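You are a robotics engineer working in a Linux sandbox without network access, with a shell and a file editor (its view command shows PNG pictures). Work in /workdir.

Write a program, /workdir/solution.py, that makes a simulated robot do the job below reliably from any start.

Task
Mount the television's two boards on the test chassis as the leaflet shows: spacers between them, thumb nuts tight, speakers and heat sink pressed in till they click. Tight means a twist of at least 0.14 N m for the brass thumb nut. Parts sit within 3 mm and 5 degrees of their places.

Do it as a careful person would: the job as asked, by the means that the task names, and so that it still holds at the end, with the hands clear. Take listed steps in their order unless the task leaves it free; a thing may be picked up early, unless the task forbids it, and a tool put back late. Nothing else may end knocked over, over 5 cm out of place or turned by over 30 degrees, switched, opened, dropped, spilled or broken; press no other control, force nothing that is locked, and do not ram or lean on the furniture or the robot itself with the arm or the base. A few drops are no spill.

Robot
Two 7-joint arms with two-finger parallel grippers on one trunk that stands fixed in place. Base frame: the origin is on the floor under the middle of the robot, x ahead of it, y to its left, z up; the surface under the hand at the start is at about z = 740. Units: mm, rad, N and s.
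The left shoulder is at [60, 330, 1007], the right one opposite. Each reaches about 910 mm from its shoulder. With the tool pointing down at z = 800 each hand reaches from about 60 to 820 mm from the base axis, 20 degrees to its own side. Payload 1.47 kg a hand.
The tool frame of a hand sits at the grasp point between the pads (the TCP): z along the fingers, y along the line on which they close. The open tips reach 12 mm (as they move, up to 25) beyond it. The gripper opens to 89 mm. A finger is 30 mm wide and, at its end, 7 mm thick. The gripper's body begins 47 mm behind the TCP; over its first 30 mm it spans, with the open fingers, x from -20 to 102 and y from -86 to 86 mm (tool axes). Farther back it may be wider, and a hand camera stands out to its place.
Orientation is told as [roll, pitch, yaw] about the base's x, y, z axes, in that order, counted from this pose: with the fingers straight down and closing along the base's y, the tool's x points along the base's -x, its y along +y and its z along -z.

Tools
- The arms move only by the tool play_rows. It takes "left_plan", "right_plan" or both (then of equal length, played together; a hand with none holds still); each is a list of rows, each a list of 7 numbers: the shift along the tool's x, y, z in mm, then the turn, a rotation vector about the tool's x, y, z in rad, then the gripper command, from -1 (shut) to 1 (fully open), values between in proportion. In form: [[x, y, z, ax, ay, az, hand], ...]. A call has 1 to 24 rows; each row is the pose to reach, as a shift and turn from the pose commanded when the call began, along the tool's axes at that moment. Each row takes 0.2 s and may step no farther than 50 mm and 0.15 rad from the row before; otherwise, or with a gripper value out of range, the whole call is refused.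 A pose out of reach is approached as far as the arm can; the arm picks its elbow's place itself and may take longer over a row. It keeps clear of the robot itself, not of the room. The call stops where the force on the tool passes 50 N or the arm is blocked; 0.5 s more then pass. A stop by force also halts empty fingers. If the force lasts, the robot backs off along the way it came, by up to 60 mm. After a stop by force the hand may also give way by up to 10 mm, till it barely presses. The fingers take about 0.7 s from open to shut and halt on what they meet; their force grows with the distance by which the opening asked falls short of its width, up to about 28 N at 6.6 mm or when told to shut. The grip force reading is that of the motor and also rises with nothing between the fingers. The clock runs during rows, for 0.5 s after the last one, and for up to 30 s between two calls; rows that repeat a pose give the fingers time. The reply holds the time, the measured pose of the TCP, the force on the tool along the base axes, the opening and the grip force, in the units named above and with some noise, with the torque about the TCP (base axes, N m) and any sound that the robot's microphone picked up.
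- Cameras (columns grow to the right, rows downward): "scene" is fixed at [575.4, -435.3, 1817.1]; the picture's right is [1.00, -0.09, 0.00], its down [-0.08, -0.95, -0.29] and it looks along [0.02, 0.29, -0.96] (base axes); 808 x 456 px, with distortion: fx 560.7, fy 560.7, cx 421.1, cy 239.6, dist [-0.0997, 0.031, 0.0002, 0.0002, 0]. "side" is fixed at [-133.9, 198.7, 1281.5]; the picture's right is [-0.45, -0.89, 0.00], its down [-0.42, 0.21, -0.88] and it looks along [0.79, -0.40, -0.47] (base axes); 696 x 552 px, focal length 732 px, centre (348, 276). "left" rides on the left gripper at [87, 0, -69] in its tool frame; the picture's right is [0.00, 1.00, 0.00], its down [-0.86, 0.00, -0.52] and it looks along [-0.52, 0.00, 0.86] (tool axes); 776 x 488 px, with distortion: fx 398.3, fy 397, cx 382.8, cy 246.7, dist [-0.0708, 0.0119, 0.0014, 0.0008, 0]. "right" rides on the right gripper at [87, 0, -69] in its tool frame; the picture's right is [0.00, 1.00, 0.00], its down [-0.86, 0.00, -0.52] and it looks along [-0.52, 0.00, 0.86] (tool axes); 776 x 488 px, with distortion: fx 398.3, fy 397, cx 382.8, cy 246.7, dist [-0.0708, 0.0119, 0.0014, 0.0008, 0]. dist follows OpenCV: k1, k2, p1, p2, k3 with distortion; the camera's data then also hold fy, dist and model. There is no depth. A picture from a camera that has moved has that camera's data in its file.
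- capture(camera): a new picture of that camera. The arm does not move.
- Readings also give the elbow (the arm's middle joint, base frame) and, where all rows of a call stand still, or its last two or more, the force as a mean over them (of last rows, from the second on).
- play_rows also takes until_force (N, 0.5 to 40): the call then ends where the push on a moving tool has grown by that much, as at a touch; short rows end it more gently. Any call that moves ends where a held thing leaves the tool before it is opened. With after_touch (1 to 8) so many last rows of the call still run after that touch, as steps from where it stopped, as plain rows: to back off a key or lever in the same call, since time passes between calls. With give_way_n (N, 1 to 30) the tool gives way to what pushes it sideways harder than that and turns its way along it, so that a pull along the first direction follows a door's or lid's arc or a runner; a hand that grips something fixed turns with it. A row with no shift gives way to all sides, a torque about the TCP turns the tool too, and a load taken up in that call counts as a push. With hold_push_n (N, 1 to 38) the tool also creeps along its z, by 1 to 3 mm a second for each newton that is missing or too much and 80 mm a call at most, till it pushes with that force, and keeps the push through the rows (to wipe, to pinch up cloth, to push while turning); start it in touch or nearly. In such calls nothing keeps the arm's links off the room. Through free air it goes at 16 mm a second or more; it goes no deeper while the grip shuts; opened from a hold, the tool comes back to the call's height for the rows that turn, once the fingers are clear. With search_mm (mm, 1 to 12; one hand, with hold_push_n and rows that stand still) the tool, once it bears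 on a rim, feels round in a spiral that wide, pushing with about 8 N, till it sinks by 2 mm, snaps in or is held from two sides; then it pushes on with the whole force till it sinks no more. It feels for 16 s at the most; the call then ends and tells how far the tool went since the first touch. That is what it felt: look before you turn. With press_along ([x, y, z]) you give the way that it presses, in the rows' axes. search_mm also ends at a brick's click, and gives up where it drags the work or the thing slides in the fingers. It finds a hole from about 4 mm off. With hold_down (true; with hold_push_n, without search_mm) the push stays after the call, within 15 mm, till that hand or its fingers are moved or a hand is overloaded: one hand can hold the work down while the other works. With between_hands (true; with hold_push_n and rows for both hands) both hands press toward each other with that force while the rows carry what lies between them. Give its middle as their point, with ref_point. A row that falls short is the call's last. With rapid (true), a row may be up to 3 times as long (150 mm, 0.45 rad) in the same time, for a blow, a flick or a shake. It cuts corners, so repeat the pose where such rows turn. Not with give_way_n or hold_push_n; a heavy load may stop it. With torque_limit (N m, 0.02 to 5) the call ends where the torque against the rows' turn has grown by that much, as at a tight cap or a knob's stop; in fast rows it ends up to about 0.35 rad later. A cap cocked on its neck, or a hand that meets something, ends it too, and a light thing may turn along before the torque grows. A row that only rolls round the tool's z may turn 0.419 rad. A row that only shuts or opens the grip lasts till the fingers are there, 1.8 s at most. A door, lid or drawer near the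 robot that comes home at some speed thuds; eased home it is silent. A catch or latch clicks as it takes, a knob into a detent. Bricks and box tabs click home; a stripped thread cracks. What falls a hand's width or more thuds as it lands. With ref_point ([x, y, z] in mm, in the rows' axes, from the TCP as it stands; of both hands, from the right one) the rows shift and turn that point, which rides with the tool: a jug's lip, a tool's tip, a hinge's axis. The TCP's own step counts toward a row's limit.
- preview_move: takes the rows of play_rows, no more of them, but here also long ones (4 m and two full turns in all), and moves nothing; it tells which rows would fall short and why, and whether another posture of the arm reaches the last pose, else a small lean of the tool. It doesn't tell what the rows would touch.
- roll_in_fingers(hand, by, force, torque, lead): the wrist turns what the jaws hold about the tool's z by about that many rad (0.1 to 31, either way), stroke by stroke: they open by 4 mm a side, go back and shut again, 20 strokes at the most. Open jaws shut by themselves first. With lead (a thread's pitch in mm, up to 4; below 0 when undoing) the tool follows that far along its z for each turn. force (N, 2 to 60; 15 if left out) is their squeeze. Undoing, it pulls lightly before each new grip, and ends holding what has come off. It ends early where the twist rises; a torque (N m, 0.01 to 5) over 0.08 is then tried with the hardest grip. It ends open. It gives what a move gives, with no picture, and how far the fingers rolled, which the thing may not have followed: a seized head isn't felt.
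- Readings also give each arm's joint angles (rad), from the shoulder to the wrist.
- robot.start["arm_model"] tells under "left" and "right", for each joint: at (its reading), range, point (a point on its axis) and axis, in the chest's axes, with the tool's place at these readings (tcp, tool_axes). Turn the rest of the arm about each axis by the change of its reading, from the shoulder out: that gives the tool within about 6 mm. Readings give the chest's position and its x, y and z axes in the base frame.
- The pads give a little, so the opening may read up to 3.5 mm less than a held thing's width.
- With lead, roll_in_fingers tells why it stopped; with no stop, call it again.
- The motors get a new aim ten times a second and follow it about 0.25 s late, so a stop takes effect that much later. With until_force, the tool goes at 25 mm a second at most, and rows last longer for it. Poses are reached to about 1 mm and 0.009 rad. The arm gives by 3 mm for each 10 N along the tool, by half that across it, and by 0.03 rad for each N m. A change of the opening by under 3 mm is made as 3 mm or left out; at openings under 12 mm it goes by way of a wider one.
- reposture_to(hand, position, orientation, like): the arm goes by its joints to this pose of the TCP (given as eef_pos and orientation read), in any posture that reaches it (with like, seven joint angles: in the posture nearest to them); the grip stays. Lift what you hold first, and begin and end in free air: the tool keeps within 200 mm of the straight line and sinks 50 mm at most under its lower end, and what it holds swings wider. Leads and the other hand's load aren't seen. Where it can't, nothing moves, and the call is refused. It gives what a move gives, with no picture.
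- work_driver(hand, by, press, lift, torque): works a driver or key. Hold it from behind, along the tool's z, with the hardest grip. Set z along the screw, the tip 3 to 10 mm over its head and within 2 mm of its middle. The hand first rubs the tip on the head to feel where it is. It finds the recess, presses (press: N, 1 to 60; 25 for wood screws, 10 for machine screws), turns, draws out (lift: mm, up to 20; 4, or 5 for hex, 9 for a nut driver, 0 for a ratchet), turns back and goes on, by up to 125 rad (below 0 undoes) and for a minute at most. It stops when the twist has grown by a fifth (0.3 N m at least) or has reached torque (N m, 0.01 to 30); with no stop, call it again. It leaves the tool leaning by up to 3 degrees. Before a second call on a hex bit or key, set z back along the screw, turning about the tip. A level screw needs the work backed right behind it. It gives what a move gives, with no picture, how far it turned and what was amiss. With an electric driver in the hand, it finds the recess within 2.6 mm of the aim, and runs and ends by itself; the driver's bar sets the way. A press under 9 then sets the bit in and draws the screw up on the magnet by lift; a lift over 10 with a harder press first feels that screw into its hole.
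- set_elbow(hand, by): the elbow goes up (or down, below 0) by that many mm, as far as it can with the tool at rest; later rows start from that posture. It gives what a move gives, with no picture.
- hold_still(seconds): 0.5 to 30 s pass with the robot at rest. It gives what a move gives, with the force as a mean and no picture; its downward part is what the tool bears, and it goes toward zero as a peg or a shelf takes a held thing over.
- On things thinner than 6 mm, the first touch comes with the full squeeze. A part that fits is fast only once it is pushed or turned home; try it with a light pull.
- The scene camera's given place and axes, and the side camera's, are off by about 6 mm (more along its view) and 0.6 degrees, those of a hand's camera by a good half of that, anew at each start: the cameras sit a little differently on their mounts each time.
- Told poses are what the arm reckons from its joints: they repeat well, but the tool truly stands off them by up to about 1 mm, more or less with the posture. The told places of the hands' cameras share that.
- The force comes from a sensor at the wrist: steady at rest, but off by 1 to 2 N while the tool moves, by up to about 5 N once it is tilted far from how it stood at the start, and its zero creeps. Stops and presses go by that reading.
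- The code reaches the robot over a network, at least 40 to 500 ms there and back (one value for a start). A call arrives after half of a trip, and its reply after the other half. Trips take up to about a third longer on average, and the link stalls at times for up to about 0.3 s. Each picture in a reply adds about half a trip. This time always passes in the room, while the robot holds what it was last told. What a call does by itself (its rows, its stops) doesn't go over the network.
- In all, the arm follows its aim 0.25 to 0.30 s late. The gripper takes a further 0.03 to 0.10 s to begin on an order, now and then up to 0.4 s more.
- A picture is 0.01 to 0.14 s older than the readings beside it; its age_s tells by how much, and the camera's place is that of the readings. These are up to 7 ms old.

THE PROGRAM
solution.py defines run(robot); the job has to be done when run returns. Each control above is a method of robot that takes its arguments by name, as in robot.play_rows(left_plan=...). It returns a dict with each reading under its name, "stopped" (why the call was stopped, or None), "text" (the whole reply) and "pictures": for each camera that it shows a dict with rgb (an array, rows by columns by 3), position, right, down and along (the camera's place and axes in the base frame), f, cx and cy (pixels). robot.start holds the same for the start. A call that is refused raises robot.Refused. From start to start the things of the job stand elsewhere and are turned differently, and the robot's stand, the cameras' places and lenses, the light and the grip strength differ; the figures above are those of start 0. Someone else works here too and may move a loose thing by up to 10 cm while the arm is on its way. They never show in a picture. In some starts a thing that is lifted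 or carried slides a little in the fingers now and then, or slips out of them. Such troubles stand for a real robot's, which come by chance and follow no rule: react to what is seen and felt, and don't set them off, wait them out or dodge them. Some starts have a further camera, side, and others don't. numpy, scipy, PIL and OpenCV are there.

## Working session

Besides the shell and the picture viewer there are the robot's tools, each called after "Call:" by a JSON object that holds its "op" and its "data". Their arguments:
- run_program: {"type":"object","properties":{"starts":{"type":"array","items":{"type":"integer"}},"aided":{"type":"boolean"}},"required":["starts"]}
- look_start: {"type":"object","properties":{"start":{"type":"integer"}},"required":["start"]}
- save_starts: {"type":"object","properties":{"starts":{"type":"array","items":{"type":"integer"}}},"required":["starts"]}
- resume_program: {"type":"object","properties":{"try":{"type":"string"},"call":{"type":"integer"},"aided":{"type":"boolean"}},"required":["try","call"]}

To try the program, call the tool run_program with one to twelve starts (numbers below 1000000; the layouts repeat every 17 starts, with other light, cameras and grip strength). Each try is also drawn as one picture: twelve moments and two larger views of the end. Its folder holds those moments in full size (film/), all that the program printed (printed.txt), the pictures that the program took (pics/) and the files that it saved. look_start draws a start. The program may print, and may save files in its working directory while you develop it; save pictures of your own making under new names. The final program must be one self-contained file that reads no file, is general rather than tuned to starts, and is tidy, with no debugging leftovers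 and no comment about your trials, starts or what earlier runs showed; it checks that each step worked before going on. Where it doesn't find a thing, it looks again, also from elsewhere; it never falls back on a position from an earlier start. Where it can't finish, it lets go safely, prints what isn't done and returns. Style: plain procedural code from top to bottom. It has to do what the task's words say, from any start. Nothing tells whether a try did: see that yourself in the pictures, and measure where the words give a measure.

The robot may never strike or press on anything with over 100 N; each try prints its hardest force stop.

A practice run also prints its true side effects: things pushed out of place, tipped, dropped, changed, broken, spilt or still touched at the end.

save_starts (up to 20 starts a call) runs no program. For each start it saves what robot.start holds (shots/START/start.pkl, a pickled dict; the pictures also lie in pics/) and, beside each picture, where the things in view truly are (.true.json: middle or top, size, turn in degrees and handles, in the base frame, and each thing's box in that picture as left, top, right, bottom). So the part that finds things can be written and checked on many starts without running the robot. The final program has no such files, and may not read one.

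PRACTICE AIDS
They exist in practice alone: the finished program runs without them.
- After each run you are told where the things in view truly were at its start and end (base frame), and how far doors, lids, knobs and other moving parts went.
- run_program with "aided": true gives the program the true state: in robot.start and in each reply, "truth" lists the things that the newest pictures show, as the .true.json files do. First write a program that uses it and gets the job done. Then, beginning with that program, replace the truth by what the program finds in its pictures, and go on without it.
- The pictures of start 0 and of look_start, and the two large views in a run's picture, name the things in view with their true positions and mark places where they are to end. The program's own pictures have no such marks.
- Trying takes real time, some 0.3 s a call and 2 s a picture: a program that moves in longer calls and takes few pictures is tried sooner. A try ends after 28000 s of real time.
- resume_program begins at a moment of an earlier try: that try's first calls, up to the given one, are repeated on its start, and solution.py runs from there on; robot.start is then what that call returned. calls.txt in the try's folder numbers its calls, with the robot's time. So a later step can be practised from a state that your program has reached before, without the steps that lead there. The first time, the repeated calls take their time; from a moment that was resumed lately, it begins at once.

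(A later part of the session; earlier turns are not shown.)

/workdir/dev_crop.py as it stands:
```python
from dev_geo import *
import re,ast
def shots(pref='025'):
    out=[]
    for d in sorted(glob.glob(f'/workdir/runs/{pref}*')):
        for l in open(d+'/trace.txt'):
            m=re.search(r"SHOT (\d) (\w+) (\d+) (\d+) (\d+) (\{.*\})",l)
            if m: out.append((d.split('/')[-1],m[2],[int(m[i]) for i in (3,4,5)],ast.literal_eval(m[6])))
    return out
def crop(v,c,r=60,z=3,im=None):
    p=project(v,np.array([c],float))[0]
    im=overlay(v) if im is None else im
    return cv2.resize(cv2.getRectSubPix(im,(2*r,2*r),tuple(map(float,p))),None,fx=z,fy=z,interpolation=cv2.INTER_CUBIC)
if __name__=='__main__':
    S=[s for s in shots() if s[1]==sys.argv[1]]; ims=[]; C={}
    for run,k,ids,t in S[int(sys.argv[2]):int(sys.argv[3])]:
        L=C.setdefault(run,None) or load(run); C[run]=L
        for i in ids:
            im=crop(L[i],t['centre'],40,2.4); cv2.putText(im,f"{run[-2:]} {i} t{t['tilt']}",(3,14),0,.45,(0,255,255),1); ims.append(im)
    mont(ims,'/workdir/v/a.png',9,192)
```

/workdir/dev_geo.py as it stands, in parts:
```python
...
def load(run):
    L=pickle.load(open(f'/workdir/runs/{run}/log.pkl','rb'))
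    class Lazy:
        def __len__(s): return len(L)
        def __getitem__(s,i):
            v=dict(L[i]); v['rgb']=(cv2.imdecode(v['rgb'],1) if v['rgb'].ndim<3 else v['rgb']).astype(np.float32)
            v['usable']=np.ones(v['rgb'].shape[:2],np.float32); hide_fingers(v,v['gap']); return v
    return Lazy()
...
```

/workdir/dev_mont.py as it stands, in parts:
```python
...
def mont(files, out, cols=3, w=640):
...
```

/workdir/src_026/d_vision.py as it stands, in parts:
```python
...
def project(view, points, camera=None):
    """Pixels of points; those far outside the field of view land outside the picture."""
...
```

Call:
{"op": "run_program", "data": {"starts": [51,53,55,57,58,60,61,62,63,64], "aided": true}}

```text
start 51: the program ran to its end; ended at 608 s after 287 calls; force stops 0; side effects: none; picture: runs/027_start51/film.png
truly, at the start (base frame, mm): steel test chassis middle [687.0, -141.0, 771.0], turned -45.0 degrees; orange television supply board middle [815.0, -406.0, 771.0], turned -50.0 degrees; green television signal board middle [928.0, -312.0, 770.0], turned -50.0 degrees; white nylon spacer middle [445.0, 47.0, 761.0], turned -49.0 degrees; white nylon spacer middle [506.0, -23.0, 761.0], turned -49.0 degrees; white nylon spacer middle [403.0, 28.0, 761.0], turned -83.0 degrees; white nylon spacer middle [493.0, -58.0, 761.0], turned 129.0 degrees; brass thumb nut middle [438.0, -21.0, 754.0], turned -49.0 degrees; brass thumb nut middle [368.0, -21.0, 754.0], turned -49.0 degrees; brass thumb nut middle [398.0, -56.0, 754.0], turned -49.0 degrees; brass thumb nut middle [428.0, -90.0, 754.0], turned -49.0 degrees; finned heat sink middle [476.0, 12.0, 756.0], turned -49.0 degrees; black oblong speaker middle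 [515.0, 92.0, 759.0], turned -49.0 degrees; black oblong speaker middle [560.0, 39.0, 759.0], turned -49.0 degrees; pegged parts board middle [476.0, 12.0, 748.0], turned -49.0 degrees; red t-shirt middle [673.0, 234.0, 772.0], its own corners (two of the hem, then the upper outer ends) [[614.0, 286.0, 741.0], [671.0, 241.0, 741.0], [639.0, 129.0, 741.0], [689.0, 327.0, 741.0]], the middle of its top edge [717.0, 158.0, 745.0], 20% lying open
truly, at the end (base frame, mm): steel test chassis middle [660.0, -158.0, 771.0], turned -45.0 degrees; orange television supply board middle [659.0, -158.0, 768.0], turned -45.0 degrees; green television signal board middle [932.0, -318.0, 770.0], turned -48.0 degrees; white nylon spacer middle [643.0, -74.0, 772.0], turned -44.0 degrees; white nylon spacer middle [576.0, -140.0, 772.0], turned -58.0 degrees; white nylon spacer middle [734.0, -167.0, 772.0], turned -103.0 degrees; white nylon spacer middle [553.0, -33.0, 747.0], turned 13.0 degrees; brass thumb nut middle [438.0, -21.0, 754.0], turned -49.0 degrees; brass thumb nut middle [368.0, -21.0, 754.0], turned -49.0 degrees; brass thumb nut middle [398.0, -56.0, 754.0], turned -49.0 degrees; brass thumb nut middle [428.0, -90.0, 754.0], turned -49.0 degrees; finned heat sink middle [476.0, 12.0, 756.0], turned -49.0 degrees; black oblong speaker middle [574.0, -72.0, 760.0], turned -46.0 degrees; black oblong speaker middle [746.0, -245.0, 760.0], turned -45.0 degrees; door middle [293.0, 646.0, 999.0], turned to 0.0 degrees (shut 0.0, open 100.0)
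truly, parts that move: door turns from 0 (shut) to 100 (open) degrees: 0 at the start, 0 to 0 on the way, 0 at the end
Done: find the chassis
Done: press the speakers into their clips
Done: set the supply board on the studs
Stopped, since no spacer is to be found. Not done: put the spacers on the studs; set the signal board on the spacers; tighten the thumb nuts; press the heat sink onto its chip; slide the chassis back to its place
table 740.68 cpu 169 views 71 real 738 Fri Dec 25 15:29:11 2026

start 53: the program ran to its end; ended at 1260 s after 601 calls; force stops 0; side effects: none; picture: runs/027_start53/film.png
truly, at the start (base frame, mm): steel test chassis middle [695.0, -2.0, 771.0], turned -47.0 degrees; orange television supply board middle [790.0, -306.0, 771.0], turned -51.0 degrees; green television signal board middle [903.0, -213.0, 770.0], turned -51.0 degrees; white nylon spacer middle [406.0, 152.0, 761.0], turned -48.0 degrees; white nylon spacer middle [468.0, 84.0, 761.0], turned -48.0 degrees; white nylon spacer middle [369.0, 118.0, 761.0], turned -48.0 degrees; white nylon spacer middle [448.0, 43.0, 761.0], turned -10.0 degrees; brass thumb nut middle [400.0, 84.0, 754.0], turned -48.0 degrees; brass thumb nut middle [330.0, 82.0, 754.0], turned -48.0 degrees; brass thumb nut middle [361.0, 48.0, 754.0], turned -48.0 degrees; brass thumb nut middle [392.0, 14.0, 754.0], turned -48.0 degrees; finned heat sink middle [437.0, 118.0, 756.0], turned -48.0 degrees; black oblong speaker middle [474.0, 199.0, 759.0], turned -48.0 degrees; black oblong speaker middle [521.0, 147.0, 759.0], turned -48.0 degrees; red t-shirt middle [638.0, 340.0, 772.0], its own corners (two of the hem, then the upper outer ends) [[579.0, 392.0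, 741.0], [636.0, 347.0, 741.0], [603.0, 235.0, 741.0], [654.0, 433.0, 741.0]], the middle of its top edge [681.0, 265.0, 745.0], 20% lying open; pegged parts board middle [437.0, 118.0, 748.0], turned -48.0 degrees
truly, at the end (base frame, mm): steel test chassis middle [691.0, -7.0, 771.0], turned -48.0 degrees; orange television supply board middle [690.0, -7.0, 768.0], turned -48.0 degrees; green television signal board middle [692.0, -7.0, 795.0], turned -48.0 degrees; white nylon spacer middle [764.0, -20.0, 772.0], turned -124.0 degrees; white nylon spacer middle [608.0, 15.0, 772.0], turned -44.0 degrees; white nylon spacer middle [677.0, 78.0, 772.0], turned -137.0 degrees; white nylon spacer middle [703.0, -92.0, 772.0], turned -81.0 degrees; brass thumb nut middle [608.0, 16.0, 798.0], turned -73.0 degrees; brass thumb nut middle [764.0, -19.0, 798.0], turned -163.0 degrees; brass thumb nut middle [678.0, 78.0, 798.0], turned -2.0 degrees; brass thumb nut middle [704.0, -92.0, 798.0], turned -71.0 degrees; finned heat sink middle [716.0, 9.0, 797.0], turned -48.0 degrees; black oblong speaker middle [610.0, 84.0, 760.0], turned -48.0 degrees; black oblong speaker middle [772.0, -98.0, 760.0], turned -48.0 degrees; door middle [258.0, 752.0, 999.0], turned to 0.0 degrees (shut 0.0, open 100.0)
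truly, parts that move: door turns from 0 (shut) to 100 (open) degrees: 0 at the start, 0 to 0 on the way, 0 at the end
Done: find the chassis
Done: press the speakers into their clips
Done: set the supply board on the studs
Done: put the spacers on the studs
Done: set the signal board on the spacers
Done: tighten the thumb nuts
Done: press the heat sink onto its chip
Done: slide the chassis back to its place
table 739.98 cpu 288 views 123 real 1351 Fri Dec 25 15:28:51 2026

start 55: the program ran to its end; ended at 140 s after 72 calls; force stops 0; side effects: none; picture: runs/027_start55/film.png
truly, at the start (base frame, mm): steel test chassis middle [667.0, -11.0, 771.0], turned -58.0 degrees; orange television supply board middle [801.0, -342.0, 771.0], turned -39.0 degrees; green television signal board middle [893.0, -229.0, 770.0], turned -39.0 degrees; white nylon spacer middle [416.0, 163.0, 761.0], turned -45.0 degrees; white nylon spacer middle [482.0, 98.0, 761.0], turned -45.0 degrees; white nylon spacer middle [381.0, 128.0, 761.0], turned -45.0 degrees; white nylon spacer middle [446.0, 63.0, 761.0], turned -45.0 degrees; brass thumb nut middle [414.0, 95.0, 754.0], turned -45.0 degrees; brass thumb nut middle [344.0, 91.0, 754.0], turned -45.0 degrees; brass thumb nut middle [376.0, 58.0, 754.0], turned -45.0 degrees; brass thumb nut middle [400.0, 29.0, 754.0], turned -15.0 degrees; finned heat sink middle [449.0, 131.0, 756.0], turned -45.0 degrees; black oblong speaker middle [482.0, 214.0, 759.0], turned -45.0 degrees; black oblong speaker middle [532.0, 164.0, 759.0], turned -45.0 degrees; pegged parts board middle [449.0, 131.0, 748.0], turned -45.0 degrees; light switch rocker middle [766.0, 342.0, 1193.0], turned to 7.0 degrees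 (shut -7.0, open 7.0)
truly, at the end (base frame, mm): steel test chassis middle [667.0, -11.0, 771.0], turned -58.0 degrees; orange television supply board middle [801.0, -342.0, 771.0], turned -39.0 degrees; green television signal board middle [893.0, -229.0, 770.0], turned -39.0 degrees; white nylon spacer middle [416.0, 163.0, 761.0], turned -45.0 degrees; white nylon spacer middle [482.0, 98.0, 761.0], turned -45.0 degrees; white nylon spacer middle [381.0, 128.0, 761.0], turned -45.0 degrees; white nylon spacer middle [446.0, 63.0, 761.0], turned -45.0 degrees; brass thumb nut middle [414.0, 95.0, 754.0], turned -45.0 degrees; brass thumb nut middle [344.0, 91.0, 754.0], turned -45.0 degrees; brass thumb nut middle [376.0, 58.0, 754.0], turned -45.0 degrees; brass thumb nut middle [400.0, 29.0, 754.0], turned -15.0 degrees; finned heat sink middle [449.0, 131.0, 756.0], turned -45.0 degrees; black oblong speaker middle [609.0, 67.0, 766.0], turned 163.0 degrees; black oblong speaker middle [532.0, 163.0, 759.0], turned -45.0 degrees; door middle [258.0, 752.0, 999.0], turned to 0.0 degrees (shut 0.0, open 100.0)
truly, parts that move: light switch rocker turns from -7 (shut) to 7 (open) degrees: 7 at the start, 7 to 7 on the way, 7 at the end; door turns from 0 (shut) to 100 (open) degrees: 0 at the start, 0 to 0 on the way, 0 at the end
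Done: find the chassis
Stopped, since the right arm was stopped on its way: stopped in row 1 (right hand): the arm was blocked; the commanded pose is now the measured one. Not done: press the speakers into their clips; set the supply board on the studs; put the spacers on the studs; set the signal board on the spacers; tighten the thumb nuts; press the heat sink onto its chip; slide the chassis back to its place
table 739.98 cpu 30 views 15 real 186 Fri Dec 25 15:29:14 2026

start 57: the program ran to its end; ended at 294 s after 120 calls; force stops 0; side effects: none; picture: runs/027_start57/film.png
truly, at the start (base frame, mm): steel test chassis middle [719.0, -47.0, 771.0], turned -40.0 degrees; orange television supply board middle [816.0, -357.0, 771.0], turned -41.0 degrees; green television signal board middle [912.0, -247.0, 770.0], turned -41.0 degrees; white nylon spacer middle [452.0, 128.0, 761.0], turned -45.0 degrees; white nylon spacer middle [510.0, 59.0, 761.0], turned 12.0 degrees; white nylon spacer middle [416.0, 93.0, 761.0], turned -45.0 degrees; white nylon spacer middle [482.0, 28.0, 761.0], turned -45.0 degrees; brass thumb nut middle [449.0, 60.0, 754.0], turned -45.0 degrees; brass thumb nut middle [379.0, 55.0, 754.0], turned -45.0 degrees; brass thumb nut middle [412.0, 23.0, 754.0], turned -45.0 degrees; brass thumb nut middle [444.0, -10.0, 754.0], turned -45.0 degrees; finned heat sink middle [484.0, 95.0, 756.0], turned -45.0 degrees; black oblong speaker middle [518.0, 178.0, 759.0], turned -45.0 degrees; black oblong speaker middle [586.0, 134.0, 759.0], turned 3.0 degrees; pegged parts board middle [484.0, 95.0, 748.0], turned -45.0 degrees; red t-shirt middle [673.0, 304.0, 772.0], its own corners (two of the hem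, then the upper outer ends) [[614.0, 357.0, 741.0], [671.0, 312.0, 741.0], [639.0, 200.0, 741.0], [689.0, 397.0, 741.0]], the middle of its top edge [717.0, 229.0, 745.0], 20% lying open
truly, at the end (base frame, mm): steel test chassis middle [719.0, -49.0, 771.0], turned -40.0 degrees; orange television supply board middle [816.0, -357.0, 771.0], turned -41.0 degrees; green television signal board middle [912.0, -247.0, 770.0], turned -41.0 degrees; white nylon spacer middle [452.0, 128.0, 761.0], turned -45.0 degrees; white nylon spacer middle [510.0, 59.0, 761.0], turned 12.0 degrees; white nylon spacer middle [416.0, 93.0, 761.0], turned -45.0 degrees; white nylon spacer middle [482.0, 28.0, 761.0], turned -45.0 degrees; brass thumb nut middle [449.0, 60.0, 754.0], turned -45.0 degrees; brass thumb nut middle [379.0, 55.0, 754.0], turned -45.0 degrees; brass thumb nut middle [412.0, 23.0, 754.0], turned -45.0 degrees; brass thumb nut middle [444.0, -10.0, 754.0], turned -45.0 degrees; finned heat sink middle [484.0, 95.0, 756.0], turned -45.0 degrees; black oblong speaker middle [676.0, 37.0, 766.0], turned -102.0 degrees; black oblong speaker middle [625.0, 29.0, 760.0], turned -40.0 degrees; door middle [293.0, 716.0, 999.0], turned to 0.0 degrees (shut 0.0, open 100.0)
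truly, parts that move: door turns from 0 (shut) to 100 (open) degrees: 0 at the start, 0 to 0 on the way, 0 at the end
Done: find the chassis
Stopped, since no speaker is to be found. Not done: press the speakers into their clips; set the supply board on the studs; put the spacers on the studs; set the signal board on the spacers; tighten the thumb nuts; press the heat sink onto its chip; slide the chassis back to its place
table 740.98 cpu 108 views 31 real 442 Fri Dec 25 15:28:31 2026

start 58: the program ran to its end; ended at 598 s after 289 calls; force stops 0; side effects: none; picture: runs/027_start58/film.png
truly, at the start (base frame, mm): steel test chassis middle [653.0, -35.0, 771.0], turned -56.0 degrees; orange television supply board middle [810.0, -343.0, 771.0], turned -37.0 degrees; green television signal board middle [898.0, -226.0, 770.0], turned -37.0 degrees; white nylon spacer middle [416.0, 163.0, 761.0], turned -45.0 degrees; white nylon spacer middle [480.0, 87.0, 761.0], turned -124.0 degrees; white nylon spacer middle [381.0, 128.0, 761.0], turned -45.0 degrees; white nylon spacer middle [429.0, 61.0, 761.0], turned 164.0 degrees; brass thumb nut middle [414.0, 95.0, 754.0], turned -45.0 degrees; brass thumb nut middle [328.0, 88.0, 754.0], turned 53.0 degrees; brass thumb nut middle [376.0, 58.0, 754.0], turned -45.0 degrees; brass thumb nut middle [409.0, 25.0, 754.0], turned -45.0 degrees; finned heat sink middle [449.0, 131.0, 756.0], turned -45.0 degrees; black oblong speaker middle [482.0, 214.0, 759.0], turned -45.0 degrees; black oblong speaker middle [532.0, 164.0, 759.0], turned -45.0 degrees; pegged parts board middle [449.0, 131.0, 748.0], turned -45.0 degrees; red t-shirt middle [638.0, 340.0, 772.0], its own corners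 (two of the hem, then the upper outer ends) [[579.0, 392.0, 741.0], [636.0, 347.0, 741.0], [603.0, 235.0, 741.0], [654.0, 433.0, 741.0]], the middle of its top edge [681.0, 265.0, 745.0], 20% lying open
truly, at the end (base frame, mm): steel test chassis middle [632.0, -53.0, 771.0], turned -55.0 degrees; orange television supply board middle [631.0, -54.0, 768.0], turned -55.0 degrees; green television signal board middle [789.0, -134.0, 775.0], turned -63.0 degrees; white nylon spacer middle [553.0, -21.0, 772.0], turned -125.0 degrees; white nylon spacer middle [704.0, -74.0, 772.0], turned -164.0 degrees; white nylon spacer middle [630.0, 33.0, 772.0], turned -59.0 degrees; white nylon spacer middle [633.0, -139.0, 772.0], turned 105.0 degrees; brass thumb nut middle [414.0, 96.0, 754.0], turned -45.0 degrees; brass thumb nut middle [328.0, 88.0, 754.0], turned 53.0 degrees; brass thumb nut middle [376.0, 58.0, 754.0], turned -45.0 degrees; brass thumb nut middle [409.0, 26.0, 754.0], turned -45.0 degrees; finned heat sink middle [449.0, 131.0, 756.0], turned -45.0 degrees; black oblong speaker middle [563.0, 48.0, 760.0], turned -55.0 degrees; black oblong speaker middle [701.0, -153.0, 760.0], turned -55.0 degrees; door middle [258.0, 752.0, 999.0], turned to 0.0 degrees (shut 0.0, open 100.0)
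truly, parts that move: door turns from 0 (shut) to 100 (open) degrees: 0 at the start, 0 to 0 on the way, 0 at the end
Done: find the chassis
Done: press the speakers into their clips
Done: set the supply board on the studs
Done: put the spacers on the studs
Stopped, since the signal board is out of reach. Not done: set the signal board on the spacers; tighten the thumb nuts; press the heat sink onto its chip; slide the chassis back to its place
table 739.98 cpu 138 views 56 real 709 Fri Dec 25 15:28:30 2026

start 60: the program ran to its end; ended at 1782 s after 616 calls; force stops 0; side effects: none; picture: runs/027_start60/film.png
truly, at the start (base frame, mm): steel test chassis middle [676.0, 12.0, 771.0], turned -44.0 degrees; orange television supply board middle [811.0, -344.0, 771.0], turned -32.0 degrees; green television signal board middle [889.0, -221.0, 770.0], turned -32.0 degrees; white nylon spacer middle [404.0, 147.0, 761.0], turned -43.0 degrees; white nylon spacer middle [471.0, 85.0, 761.0], turned -43.0 degrees; white nylon spacer middle [370.0, 110.0, 761.0], turned -43.0 degrees; white nylon spacer middle [424.0, 34.0, 761.0], turned -122.0 degrees; brass thumb nut middle [403.0, 79.0, 754.0], turned -43.0 degrees; brass thumb nut middle [327.0, 89.0, 754.0], turned 83.0 degrees; brass thumb nut middle [368.0, 40.0, 754.0], turned -43.0 degrees; brass thumb nut middle [401.0, 9.0, 754.0], turned -43.0 degrees; finned heat sink middle [437.0, 116.0, 756.0], turned -43.0 degrees; black oblong speaker middle [467.0, 200.0, 759.0], turned -43.0 degrees; black oblong speaker middle [519.0, 152.0, 759.0], turned -43.0 degrees; red t-shirt middle [638.0, 340.0, 772.0], its own corners (two of the hem, then the upper outer ends) [[579.0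, 392.0, 741.0], [636.0, 347.0, 741.0], [603.0, 235.0, 741.0], [654.0, 433.0, 741.0]], the middle of its top edge [681.0, 265.0, 745.0], 20% lying open; pegged parts board middle [437.0, 116.0, 748.0], turned -43.0 degrees
truly, at the end (base frame, mm): steel test chassis middle [620.0, -43.0, 771.0], turned -45.0 degrees; orange television supply board middle [620.0, -43.0, 768.0], turned -45.0 degrees; green television signal board middle [619.0, -43.0, 795.0], turned -45.0 degrees; white nylon spacer middle [695.0, -50.0, 772.0], turned -45.0 degrees; white nylon spacer middle [602.0, 42.0, 772.0], turned -128.0 degrees; white nylon spacer middle [536.0, -24.0, 772.0], turned -47.0 degrees; white nylon spacer middle [638.0, -127.0, 772.0], turned -114.0 degrees; brass thumb nut middle [536.0, -25.0, 797.0], turned -19.0 degrees; brass thumb nut middle [327.0, 89.0, 754.0], turned 83.0 degrees; brass thumb nut middle [417.0, 62.0, 754.0], turned -40.0 degrees; brass thumb nut middle [400.0, 10.0, 754.0], turned -50.0 degrees; finned heat sink middle [437.0, 116.0, 756.0], turned -43.0 degrees; black oblong speaker middle [534.0, 44.0, 760.0], turned -45.0 degrees; black oblong speaker middle [707.0, -129.0, 760.0], turned -45.0 degrees; door middle [258.0, 752.0, 999.0], turned to 0.0 degrees (shut 0.0, open 100.0)
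truly, parts that move: door turns from 0 (shut) to 100 (open) degrees: 0 at the start, 0 to 0 on the way, 0 at the end
Done: find the chassis
Done: press the speakers into their clips
Done: set the supply board on the studs
Done: put the spacers on the studs
Done: set the signal board on the spacers
Stopped, since a thumb nut can't be fixed in its place. Not done: tighten the thumb nuts; press the heat sink onto its chip; slide the chassis back to its place
table 740.08 cpu 234 views 115 real 2259 Fri Dec 25 15:28:52 2026

start 61: the program ran to its end; ended at 271 s after 108 calls; force stops 0; side effects: none; picture: runs/027_start61/film.png
truly, at the start (base frame, mm): steel test chassis middle [701.0, -37.0, 771.0], turned -44.0 degrees; orange television supply board middle [811.0, -367.0, 771.0], turned -49.0 degrees; green television signal board middle [921.0, -271.0, 770.0], turned -49.0 degrees; white nylon spacer middle [449.0, 125.0, 761.0], turned -45.0 degrees; white nylon spacer middle [514.0, 60.0, 761.0], turned -45.0 degrees; white nylon spacer middle [427.0, 87.0, 761.0], turned 89.0 degrees; white nylon spacer middle [478.0, 25.0, 761.0], turned -45.0 degrees; brass thumb nut middle [446.0, 57.0, 754.0], turned -45.0 degrees; brass thumb nut middle [397.0, 58.0, 754.0], turned 115.0 degrees; brass thumb nut middle [408.0, 20.0, 754.0], turned -45.0 degrees; brass thumb nut middle [441.0, -13.0, 754.0], turned -45.0 degrees; finned heat sink middle [481.0, 93.0, 756.0], turned -45.0 degrees; black oblong speaker middle [514.0, 176.0, 759.0], turned -45.0 degrees; black oblong speaker middle [564.0, 126.0, 759.0], turned -45.0 degrees; pegged parts board middle [481.0, 93.0, 748.0], turned -45.0 degrees; red t-shirt middle [673.0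, 304.0, 772.0], its own corners (two of the hem, then the upper outer ends) [[614.0, 357.0, 741.0], [671.0, 312.0, 741.0], [639.0, 200.0, 741.0], [689.0, 397.0, 741.0]], the middle of its top edge [717.0, 229.0, 745.0], 20% lying open
truly, at the end (base frame, mm): steel test chassis middle [699.0, -38.0, 771.0], turned -43.0 degrees; orange television supply board middle [811.0, -367.0, 771.0], turned -49.0 degrees; green television signal board middle [921.0, -271.0, 770.0], turned -49.0 degrees; white nylon spacer middle [448.0, 125.0, 761.0], turned -45.0 degrees; white nylon spacer middle [514.0, 61.0, 761.0], turned -45.0 degrees; white nylon spacer middle [427.0, 87.0, 761.0], turned 89.0 degrees; white nylon spacer middle [478.0, 25.0, 761.0], turned -45.0 degrees; brass thumb nut middle [446.0, 57.0, 754.0], turned -45.0 degrees; brass thumb nut middle [397.0, 58.0, 754.0], turned 115.0 degrees; brass thumb nut middle [408.0, 20.0, 754.0], turned -45.0 degrees; brass thumb nut middle [441.0, -13.0, 754.0], turned -45.0 degrees; finned heat sink middle [481.0, 93.0, 756.0], turned -45.0 degrees; black oblong speaker middle [606.0, 104.0, 756.0], turned -44.0 degrees; black oblong speaker middle [611.0, 46.0, 760.0], turned -43.0 degrees; door middle [293.0, 716.0, 999.0], turned to 0.0 degrees (shut 0.0, open 100.0)
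truly, parts that move: door turns from 0 (shut) to 100 (open) degrees: 0 at the start, 0 to 0 on the way, 0 at the end
Done: find the chassis
Stopped, since no speaker is to be found. Not done: press the speakers into their clips; set the supply board on the studs; put the spacers on the studs; set the signal board on the spacers; tighten the thumb nuts; press the heat sink onto its chip; slide the chassis back to its place
table 739.38 cpu 101 views 28 real 425 Fri Dec 25 15:28:30 2026

start 62: the program ran to its end; ended at 878 s after 437 calls; force stops 0; side effects: none; picture: runs/027_start62/film.png
truly, at the start (base frame, mm): steel test chassis middle [689.0, -4.0, 771.0], turned -44.0 degrees; orange television supply board middle [826.0, -320.0, 771.0], turned -42.0 degrees; green television signal board middle [924.0, -212.0, 770.0], turned -42.0 degrees; white nylon spacer middle [450.0, 192.0, 761.0], turned -43.0 degrees; white nylon spacer middle [520.0, 107.0, 761.0], turned -12.0 degrees; white nylon spacer middle [426.0, 165.0, 761.0], turned -62.0 degrees; white nylon spacer middle [483.0, 92.0, 761.0], turned -43.0 degrees; brass thumb nut middle [449.0, 124.0, 754.0], turned -43.0 degrees; brass thumb nut middle [380.0, 117.0, 754.0], turned -43.0 degrees; brass thumb nut middle [413.0, 85.0, 754.0], turned -43.0 degrees; brass thumb nut middle [463.0, 56.0, 754.0], turned 5.0 degrees; finned heat sink middle [484.0, 160.0, 756.0], turned -43.0 degrees; black oblong speaker middle [514.0, 244.0, 759.0], turned -43.0 degrees; black oblong speaker middle [565.0, 196.0, 759.0], turned -43.0 degrees; pegged parts board middle [484.0, 160.0, 748.0], turned -43.0 degrees; red t-shirt middle [673.0, 375.0, 772.0], its own corners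 (two of the hem, then the upper outer ends) [[614.0, 428.0, 741.0], [671.0, 383.0, 741.0], [639.0, 271.0, 741.0], [689.0, 468.0, 741.0]], the middle of its top edge [717.0, 300.0, 745.0], 20% lying open
truly, at the end (base frame, mm): steel test chassis middle [630.0, -65.0, 771.0], turned -43.0 degrees; orange television supply board middle [629.0, -65.0, 768.0], turned -43.0 degrees; green television signal board middle [631.0, -65.0, 795.0], turned -43.0 degrees; white nylon spacer middle [546.0, -49.0, 772.0], turned -44.0 degrees; white nylon spacer middle [650.0, -148.0, 772.0], turned -21.0 degrees; white nylon spacer middle [704.0, -71.0, 772.0], turned -86.0 degrees; white nylon spacer middle [610.0, 19.0, 772.0], turned -59.0 degrees; brass thumb nut middle [545.0, -50.0, 798.0], turned -64.0 degrees; brass thumb nut middle [610.0, 19.0, 798.0], turned -45.0 degrees; brass thumb nut middle [705.0, -71.0, 798.0], turned -64.0 degrees; brass thumb nut middle [626.0, -107.0, 796.0], turned -24.0 degrees; finned heat sink middle [484.0, 160.0, 756.0], turned -43.0 degrees; black oblong speaker middle [719.0, -149.0, 760.0], turned -43.0 degrees; black oblong speaker middle [541.0, 19.0, 760.0], turned -43.0 degrees; door middle [293.0, 787.0, 999.0], turned to 0.0 degrees (shut 0.0, open 100.0)
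truly, parts that move: door turns from 0 (shut) to 100 (open) degrees: 0 at the start, 0 to 0 on the way, 0 at the end
Done: find the chassis
Done: press the speakers into their clips
Done: set the supply board on the studs
Done: put the spacers on the studs
Done: set the signal board on the spacers
Stopped, since no thumb nut is to be found. Not done: tighten the thumb nuts; press the heat sink onto its chip; slide the chassis back to its place
table 740.28 cpu 264 views 101 real 1027 Fri Dec 25 15:28:53 2026

start 63: the program ran to its end; ended at 246 s after 114 calls; force stops 0; side effects: none; picture: runs/027_start63/film.png
truly, at the start (base frame, mm): steel test chassis middle [482.0, -163.0, 771.0], turned -90.0 degrees; orange television supply board middle [362.0, -495.0, 771.0], turned -91.0 degrees; green television signal board middle [508.0, -497.0, 770.0], turned -91.0 degrees; white nylon spacer middle [460.0, 123.0, 761.0], turned -91.0 degrees; white nylon spacer middle [458.0, 31.0, 761.0], turned -91.0 degrees; white nylon spacer middle [410.0, 124.0, 761.0], turned -91.0 degrees; white nylon spacer middle [408.0, 32.0, 761.0], turned -91.0 degrees; brass thumb nut middle [409.0, 78.0, 754.0], turned -91.0 degrees; brass thumb nut middle [357.0, 125.0, 754.0], turned -91.0 degrees; brass thumb nut middle [356.0, 79.0, 754.0], turned -91.0 degrees; brass thumb nut middle [374.0, 15.0, 754.0], turned -70.0 degrees; finned heat sink middle [459.0, 77.0, 756.0], turned -91.0 degrees; black oblong speaker middle [542.0, 110.0, 759.0], turned -91.0 degrees; black oblong speaker middle [540.0, 40.0, 759.0], turned -91.0 degrees; pegged parts board middle [459.0, 77.0, 748.0], turned -91.0 degrees; red t-shirt middle [741.0, 89.0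, 772.0], its own corners (two of the hem, then the upper outer ends) [[737.0, 168.0, 741.0], [745.0, 96.0, 741.0], [643.0, 40.0, 741.0], [818.0, 144.0, 741.0]], the middle of its top edge [719.0, 6.0, 745.0], 20% lying open
truly, at the end (base frame, mm): steel test chassis middle [481.0, -163.0, 771.0], turned -89.0 degrees; orange television supply board middle [362.0, -495.0, 771.0], turned -91.0 degrees; green television signal board middle [508.0, -497.0, 770.0], turned -91.0 degrees; white nylon spacer middle [460.0, 123.0, 761.0], turned -91.0 degrees; white nylon spacer middle [458.0, 31.0, 761.0], turned -91.0 degrees; white nylon spacer middle [410.0, 124.0, 761.0], turned -91.0 degrees; white nylon spacer middle [408.0, 32.0, 761.0], turned -91.0 degrees; brass thumb nut middle [409.0, 78.0, 754.0], turned -91.0 degrees; brass thumb nut middle [357.0, 125.0, 754.0], turned -91.0 degrees; brass thumb nut middle [356.0, 79.0, 754.0], turned -91.0 degrees; brass thumb nut middle [374.0, 15.0, 754.0], turned -70.0 degrees; finned heat sink middle [459.0, 77.0, 756.0], turned -91.0 degrees; black oblong speaker middle [524.0, 129.0, 765.0], turned 111.0 degrees; black oblong speaker middle [480.0, -41.0, 760.0], turned -90.0 degrees; pegged parts board middle [459.0, 77.0, 748.0], turned -91.0 degrees; red t-shirt middle [741.0, 89.0, 772.0], its own corners (two of the hem, then the upper outer ends) [[737.0, 168.0, 741.0], [745.0, 96.0, 741.0], [643.0, 40.0, 741.0], [818.0, 144.0, 741.0]], the middle of its top edge [719.0, 6.0, 745.0], 20% lying open
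    if not bring(rig, thing, spots, base, loose_seat, rim):
           ~~~~~^^^^^^^^^^^^^^^^^^^^^^^^^^^^^^^^^^^^^^^^^^
  File "solution.py", line 1007, in bring
    take_hold(rig, thing, spots, place_of(rig, base) @ frame(*seat))
    ~~~~~~~~~^^^^^^^^^^^^^^^^^^^^^^^^^^^^^^^^^^^^^^^^^^^^^^^^^^^^^^^
  File "solution.py", line 1232, in take_hold
    _take2(rig,wanted,spots,goal,known=known)
    ~~~~~~^^^^^^^^^^^^^^^^^^^^^^^^^^^^^^^^^^^
  File "solution.py", line 1186, in g
    r=f(*a,**k)
  File "solution.py", line 827, in take_hold
    thing = dict(thing, cone=way_of_cone(rig, pose))
                             ~~~~~~~~~~~^^^^^^^^^^^
  File "solution.py", line 1187, in g
    if r is None or len(np.shape(r) if isinstance(r,(np.ndarray,bool,np.bool_)) else r) or name!='match_drawing': say(' ',name,*map(fmt,a),'->',fmt(r))
                    ~~~^^^^^^^^^^^^^^^^^^^^^^^^^^^^^^^^^^^^^^^^^^^^^^^^^^^^^^^^^^^^^^^^
TypeError: object of type 'int' has no len()
Traceback (most recent call last):
  File "solution.py", line 1221, in run
    try: _run(robot)
         ~~~~^^^^^^^
  File "solution.py", line 1155, in run
    step(rig)
    ~~~~^^^^^
  File "solution.py", line 1092, in mount_speakers
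    mount(rig, SPEAKER, spots, "chassis", (x, y, PLATE), CLIP_RIM, PLATE + 1, press_in)
    ~~~~~^^^^^^^^^^^^^^^^^^^^^^^^^^^^^^^^^^^^^^^^^^^^^^^^^^^^^^^^^^^^^^^^^^^^^^^^^^^^^^
  File "solution.py", line 1186, in g
    r=f(*a,**k)
  File "solution.py", line 1026, in mount
    if not bring(rig, thing, spots, base, loose_seat, rim):
           ~~~~~^^^^^^^^^^^^^^^^^^^^^^^^^^^^^^^^^^^^^^^^^^
  File "solution.py", line 1007, in bring
    take_hold(rig, thing, spots, place_of(rig, base) @ frame(*seat))
    ~~~~~~~~~^^^^^^^^^^^^^^^^^^^^^^^^^^^^^^^^^^^^^^^^^^^^^^^^^^^^^^^
  File "solution.py", line 1232, in take_hold
    _take2(rig,wanted,spots,goal,known=known)
    ~~~~~~^^^^^^^^^^^^^^^^^^^^^^^^^^^^^^^^^^^
  File "solution.py", line 1186, in g
    r=f(*a,**k)
  File "solution.py", line 827, in take_hold
    thing = dict(thing, cone=way_of_cone(rig, pose))
                             ~~~~~~~~~~~^^^^^^^^^^^
  File "solution.py", line 1187, in g
    if r is None or len(np.shape(r) if isinstance(r,(np.ndarray,bool,np.bool_)) else r) or name!='match_drawing': say(' ',name,*map(fmt,a),'->',fmt(r))
                    ~~~^^^^^^^^^^^^^^^^^^^^^^^^^^^^^^^^^^^^^^^^^^^^^^^^^^^^^^^^^^^^^^^^
TypeError: object of type 'int' has no len()

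table 739.78 cpu 69 views 28 real 325 Fri Dec 25 15:28:52 2026

start 64: the program ran to its end; ended at 210 s after 107 calls; force stops 0; side effects: none; picture: runs/027_start64/film.png
truly, at the start (base frame, mm): steel test chassis middle [691.0, 21.0, 771.0], turned -40.0 degrees; orange television supply board middle [825.0, -303.0, 771.0], turned -39.0 degrees; green television signal board middle [916.0, -189.0, 770.0], turned -39.0 degrees; white nylon spacer middle [452.0, 199.0, 761.0], turned -45.0 degrees; white nylon spacer middle [536.0, 132.0, 761.0], turned 67.0 degrees; white nylon spacer middle [416.0, 163.0, 761.0], turned -45.0 degrees; white nylon spacer middle [482.0, 98.0, 761.0], turned -45.0 degrees; brass thumb nut middle [449.0, 131.0, 754.0], turned -45.0 degrees; brass thumb nut middle [379.0, 126.0, 754.0], turned -45.0 degrees; brass thumb nut middle [412.0, 93.0, 754.0], turned -45.0 degrees; brass thumb nut middle [455.0, 47.0, 754.0], turned -67.0 degrees; finned heat sink middle [484.0, 166.0, 756.0], turned -45.0 degrees; black oblong speaker middle [518.0, 249.0, 759.0], turned -45.0 degrees; black oblong speaker middle [567.0, 199.0, 759.0], turned -45.0 degrees; pegged parts board middle [484.0, 166.0, 748.0], turned -45.0 degrees; red t-shirt middle [673.0, 375.0, 772.0], its own corners (two of the hem, then the upper outer ends) [[614.0, 428.0, 741.0], [671.0, 383.0, 741.0], [639.0, 271.0, 741.0], [689.0, 468.0, 741.0]], the middle of its top edge [717.0, 300.0, 745.0], 20% lying open
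truly, at the end (base frame, mm): steel test chassis middle [691.0, 21.0, 771.0], turned -40.0 degrees; orange television supply board middle [825.0, -303.0, 771.0], turned -39.0 degrees; green television signal board middle [916.0, -189.0, 770.0], turned -39.0 degrees; white nylon spacer middle [452.0, 199.0, 761.0], turned -45.0 degrees; white nylon spacer middle [536.0, 132.0, 761.0], turned 67.0 degrees; white nylon spacer middle [417.0, 163.0, 761.0], turned -45.0 degrees; white nylon spacer middle [482.0, 98.0, 761.0], turned -45.0 degrees; brass thumb nut middle [449.0, 131.0, 754.0], turned -45.0 degrees; brass thumb nut middle [379.0, 126.0, 754.0], turned -45.0 degrees; brass thumb nut middle [412.0, 93.0, 754.0], turned -45.0 degrees; brass thumb nut middle [455.0, 47.0, 754.0], turned -67.0 degrees; finned heat sink middle [484.0, 166.0, 756.0], turned -45.0 degrees; black oblong speaker middle [529.0, 221.0, 759.0], turned -46.0 degrees; black oblong speaker middle [570.0, 200.0, 759.0], turned -44.0 degrees; door middle [293.0, 787.0, 999.0], turned to 0.0 degrees (shut 0.0, open 100.0)
truly, parts that move: door turns from 0 (shut) to 100 (open) degrees: 0 at the start, 0 to 0 on the way, 0 at the end
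Done: find the chassis
Stopped, since the speaker can't be gripped. Not done: press the speakers into their clips; set the supply board on the studs; put the spacers on the studs; set the signal board on the spacers; tighten the thumb nuts; press the heat sink onto its chip; slide the chassis back to its place
table 739.58 cpu 76 views 28 real 322 Fri Dec 25 15:28:31 2026
```

```bash
cd /workdir && sed -i "s/if r is None or len(np.shape(r) if isinstance(r,(np.ndarray,bool,np.bool_)) else r) or name!='match_drawing':/if name!='match_drawing' or len(r):/" dev_log.py && python3 dev_ev2.py 027 900
```

```text
027_start51 
  224:INJECT supply board <724.3 -233.2 865.1 42.5d> 234:found<759 -261 781 -57d> 251:found<756 -262 779 -57d> 290:sits=True 
  420:INJECT spacer <558.1 -88.3 865.2 48.1d> 429:found[spacer <403 28 748 -26d>] 470:sits=True
027_start53 
  91:INJECT speaker <607.8 82.2 864.8 43.1d> 99:sits=False 108:found[speaker+0 <635 59 749 36d>] touch 139:found[speaker+0 <635 59 749 36d>] touch 166:found[speaker+0 <635 59 749 36d>] 
  238:SLIP 239:sits=True 
  399:INJECT spacer <457.0 40.7 865.6 46.5d> 402:found[spacer <468 82 748 -27d>] 438:sits=True 
  744:INJECT thumb nut <523.2 33.8 864.8 44.1d> 750:found[nut <487 55 740 -30d>] ONHEAD touch 772:found[nut <487 54 740 -30d>] ONHEAD touch 800:found[nut <487 55 740 -30d>] ONHEAD STANDUP 843:found[nut <550 157 748 -28d>] notin notin notin PUTBACK 924:found<629 -57 739 -47d> 932:found[nut <551 160 748 -27d>] ONHEAD STANDUP 974:found[nut~ <539 144 748 -50d>] STANDUP 1014:found[nut <538 145 748 -28d>] 1051:sits=True
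027_start55 
  79:INJECT speaker <596.1 88.2 864.5 32.4d> 86:sits=False 95:found[speaker+0 <531 163 748 -45d>] PUTBACK
027_start57 
  75:INJECT speaker <595.5 64.6 866.4 48.8d> 83:found[speaker+0 <585 134 749 3d>] notin 169:sits=True
027_start58 
  67:SLIP 
  75:INJECT speaker <483.6 204.6 865.8 44.9d> 77:found[speaker+0 <480 210 748 -47d>] 136:sits=True 
  431:INJECT spacer <514.9 -23.0 865.3 78.7d> 459:found[spacer~ <410 -28 740 -53d>] STANDUP 498:found[spacer <551 167 748 -27d>] 538:sits=True 
  585:INJECT signal board <718.9 -135.8 865.0 -46.5d> 589:found<793 -139 759 -62d>
027_start60 
  75:INJECT speaker <584.7 94.6 865.1 46.1d> 82:sits=False 89:found[speaker+0 <591 121 755 10d>] 147:sits=True 
  579:INJECT thumb nut <534.8 -23.9 841.7 45.4d> 588:sits=False 594:found[nut <366 40 748 -22d>] notin notin notin PUTBACK 751:found<619 -42 740 -44d> 759:found[nut <366 42 748 -22d>] notin notin notin PUTBACK 915:found<619 -42 740 -44d> 922:found[nut <366 42 748 -22d>] notin notin notin PUTBACK 1078:found<619 -42 740 -44d> 1089:found[nut <366 43 748 -22d>] notin notin notin PUTBACK 1242:found<619 -42 740 -44d> 1250:found[nut <364 43 748 -22d>] 1269:found[nut <400 9 748 -27d>] notin notin notin PUTBACK 1427:found<619 -42 740 -44d> 1438:found[nut <416 62 748 -25d>] notin notin notin PUTBACK 1602:found<619 -42 740 -44d> 1613:found[nut <416 62 748 -25d>] notin notin notin PUTBACK 1774:found<619 -42 740 -44d>
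027_start61 
  83:INJECT speaker <551.7 118.7 864.6 45.9d> 85:found[speaker+0 <558 132 747 -43d>] 151:sits=True
027_start62 
  84:INJECT speaker <598.6 76.2 865.3 46.0d> 90:sits=False 106:found[speaker+0 <565 196 748 -43d>] 154:sits=True 
  703:INJECT thumb nut <634.4 -132.0 865.9 48.1d> 713:sits=False
027_start63 
  78:INJECT speaker <519.3 67.5 865.4 -0.8d> 86:found[speaker+0 <540 40 747 -91d>] 109:found[speaker+0 <547 81 747 -91d>] touch 134:found[speaker+0 <547 81 747 -91d>] touch 158:found[speaker+0 <547 82 747 -91d>] 216:sits=True
027_start64 
```

```bash
cd /workdir && cat > t.py <<'E'
from dev_crop import *
import re
ims=[]
for st,c in [(51,(553,-33,747)),(55,(609,67,766)),(57,(676,37,766)),(58,(789,-134,775)),(61,(606,104,756)),(62,(626,-107,796)),(63,(524,129,765)),(64,(529,221,759)),(60,(536,-25,797))]:
    L=load(f'027_start{st}')
    best=None
    for j in range(max(0,len(L)-16),len(L)):
        v=L[j]; p=project(v,np.array([c],float))[0]; d=np.linalg.norm(p-[388,200])+0.3*np.linalg.norm(v['camera'][:3,3]-c)
        if best is None or d<best[0]: best=(d,j)
    v=L[best[1]]
    im=crop(v,c,200 if st==58 else 110,2); im=cv2.resize(im,(440,440)); cv2.putText(im,f"{st} v{best[1]}",(3,14),0,.5,(0,255,255),1); ims.append(im)
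mont(ims,'/workdir/v/a.png',3,440)
E
python3 t.py
```

```text
(no output)
```

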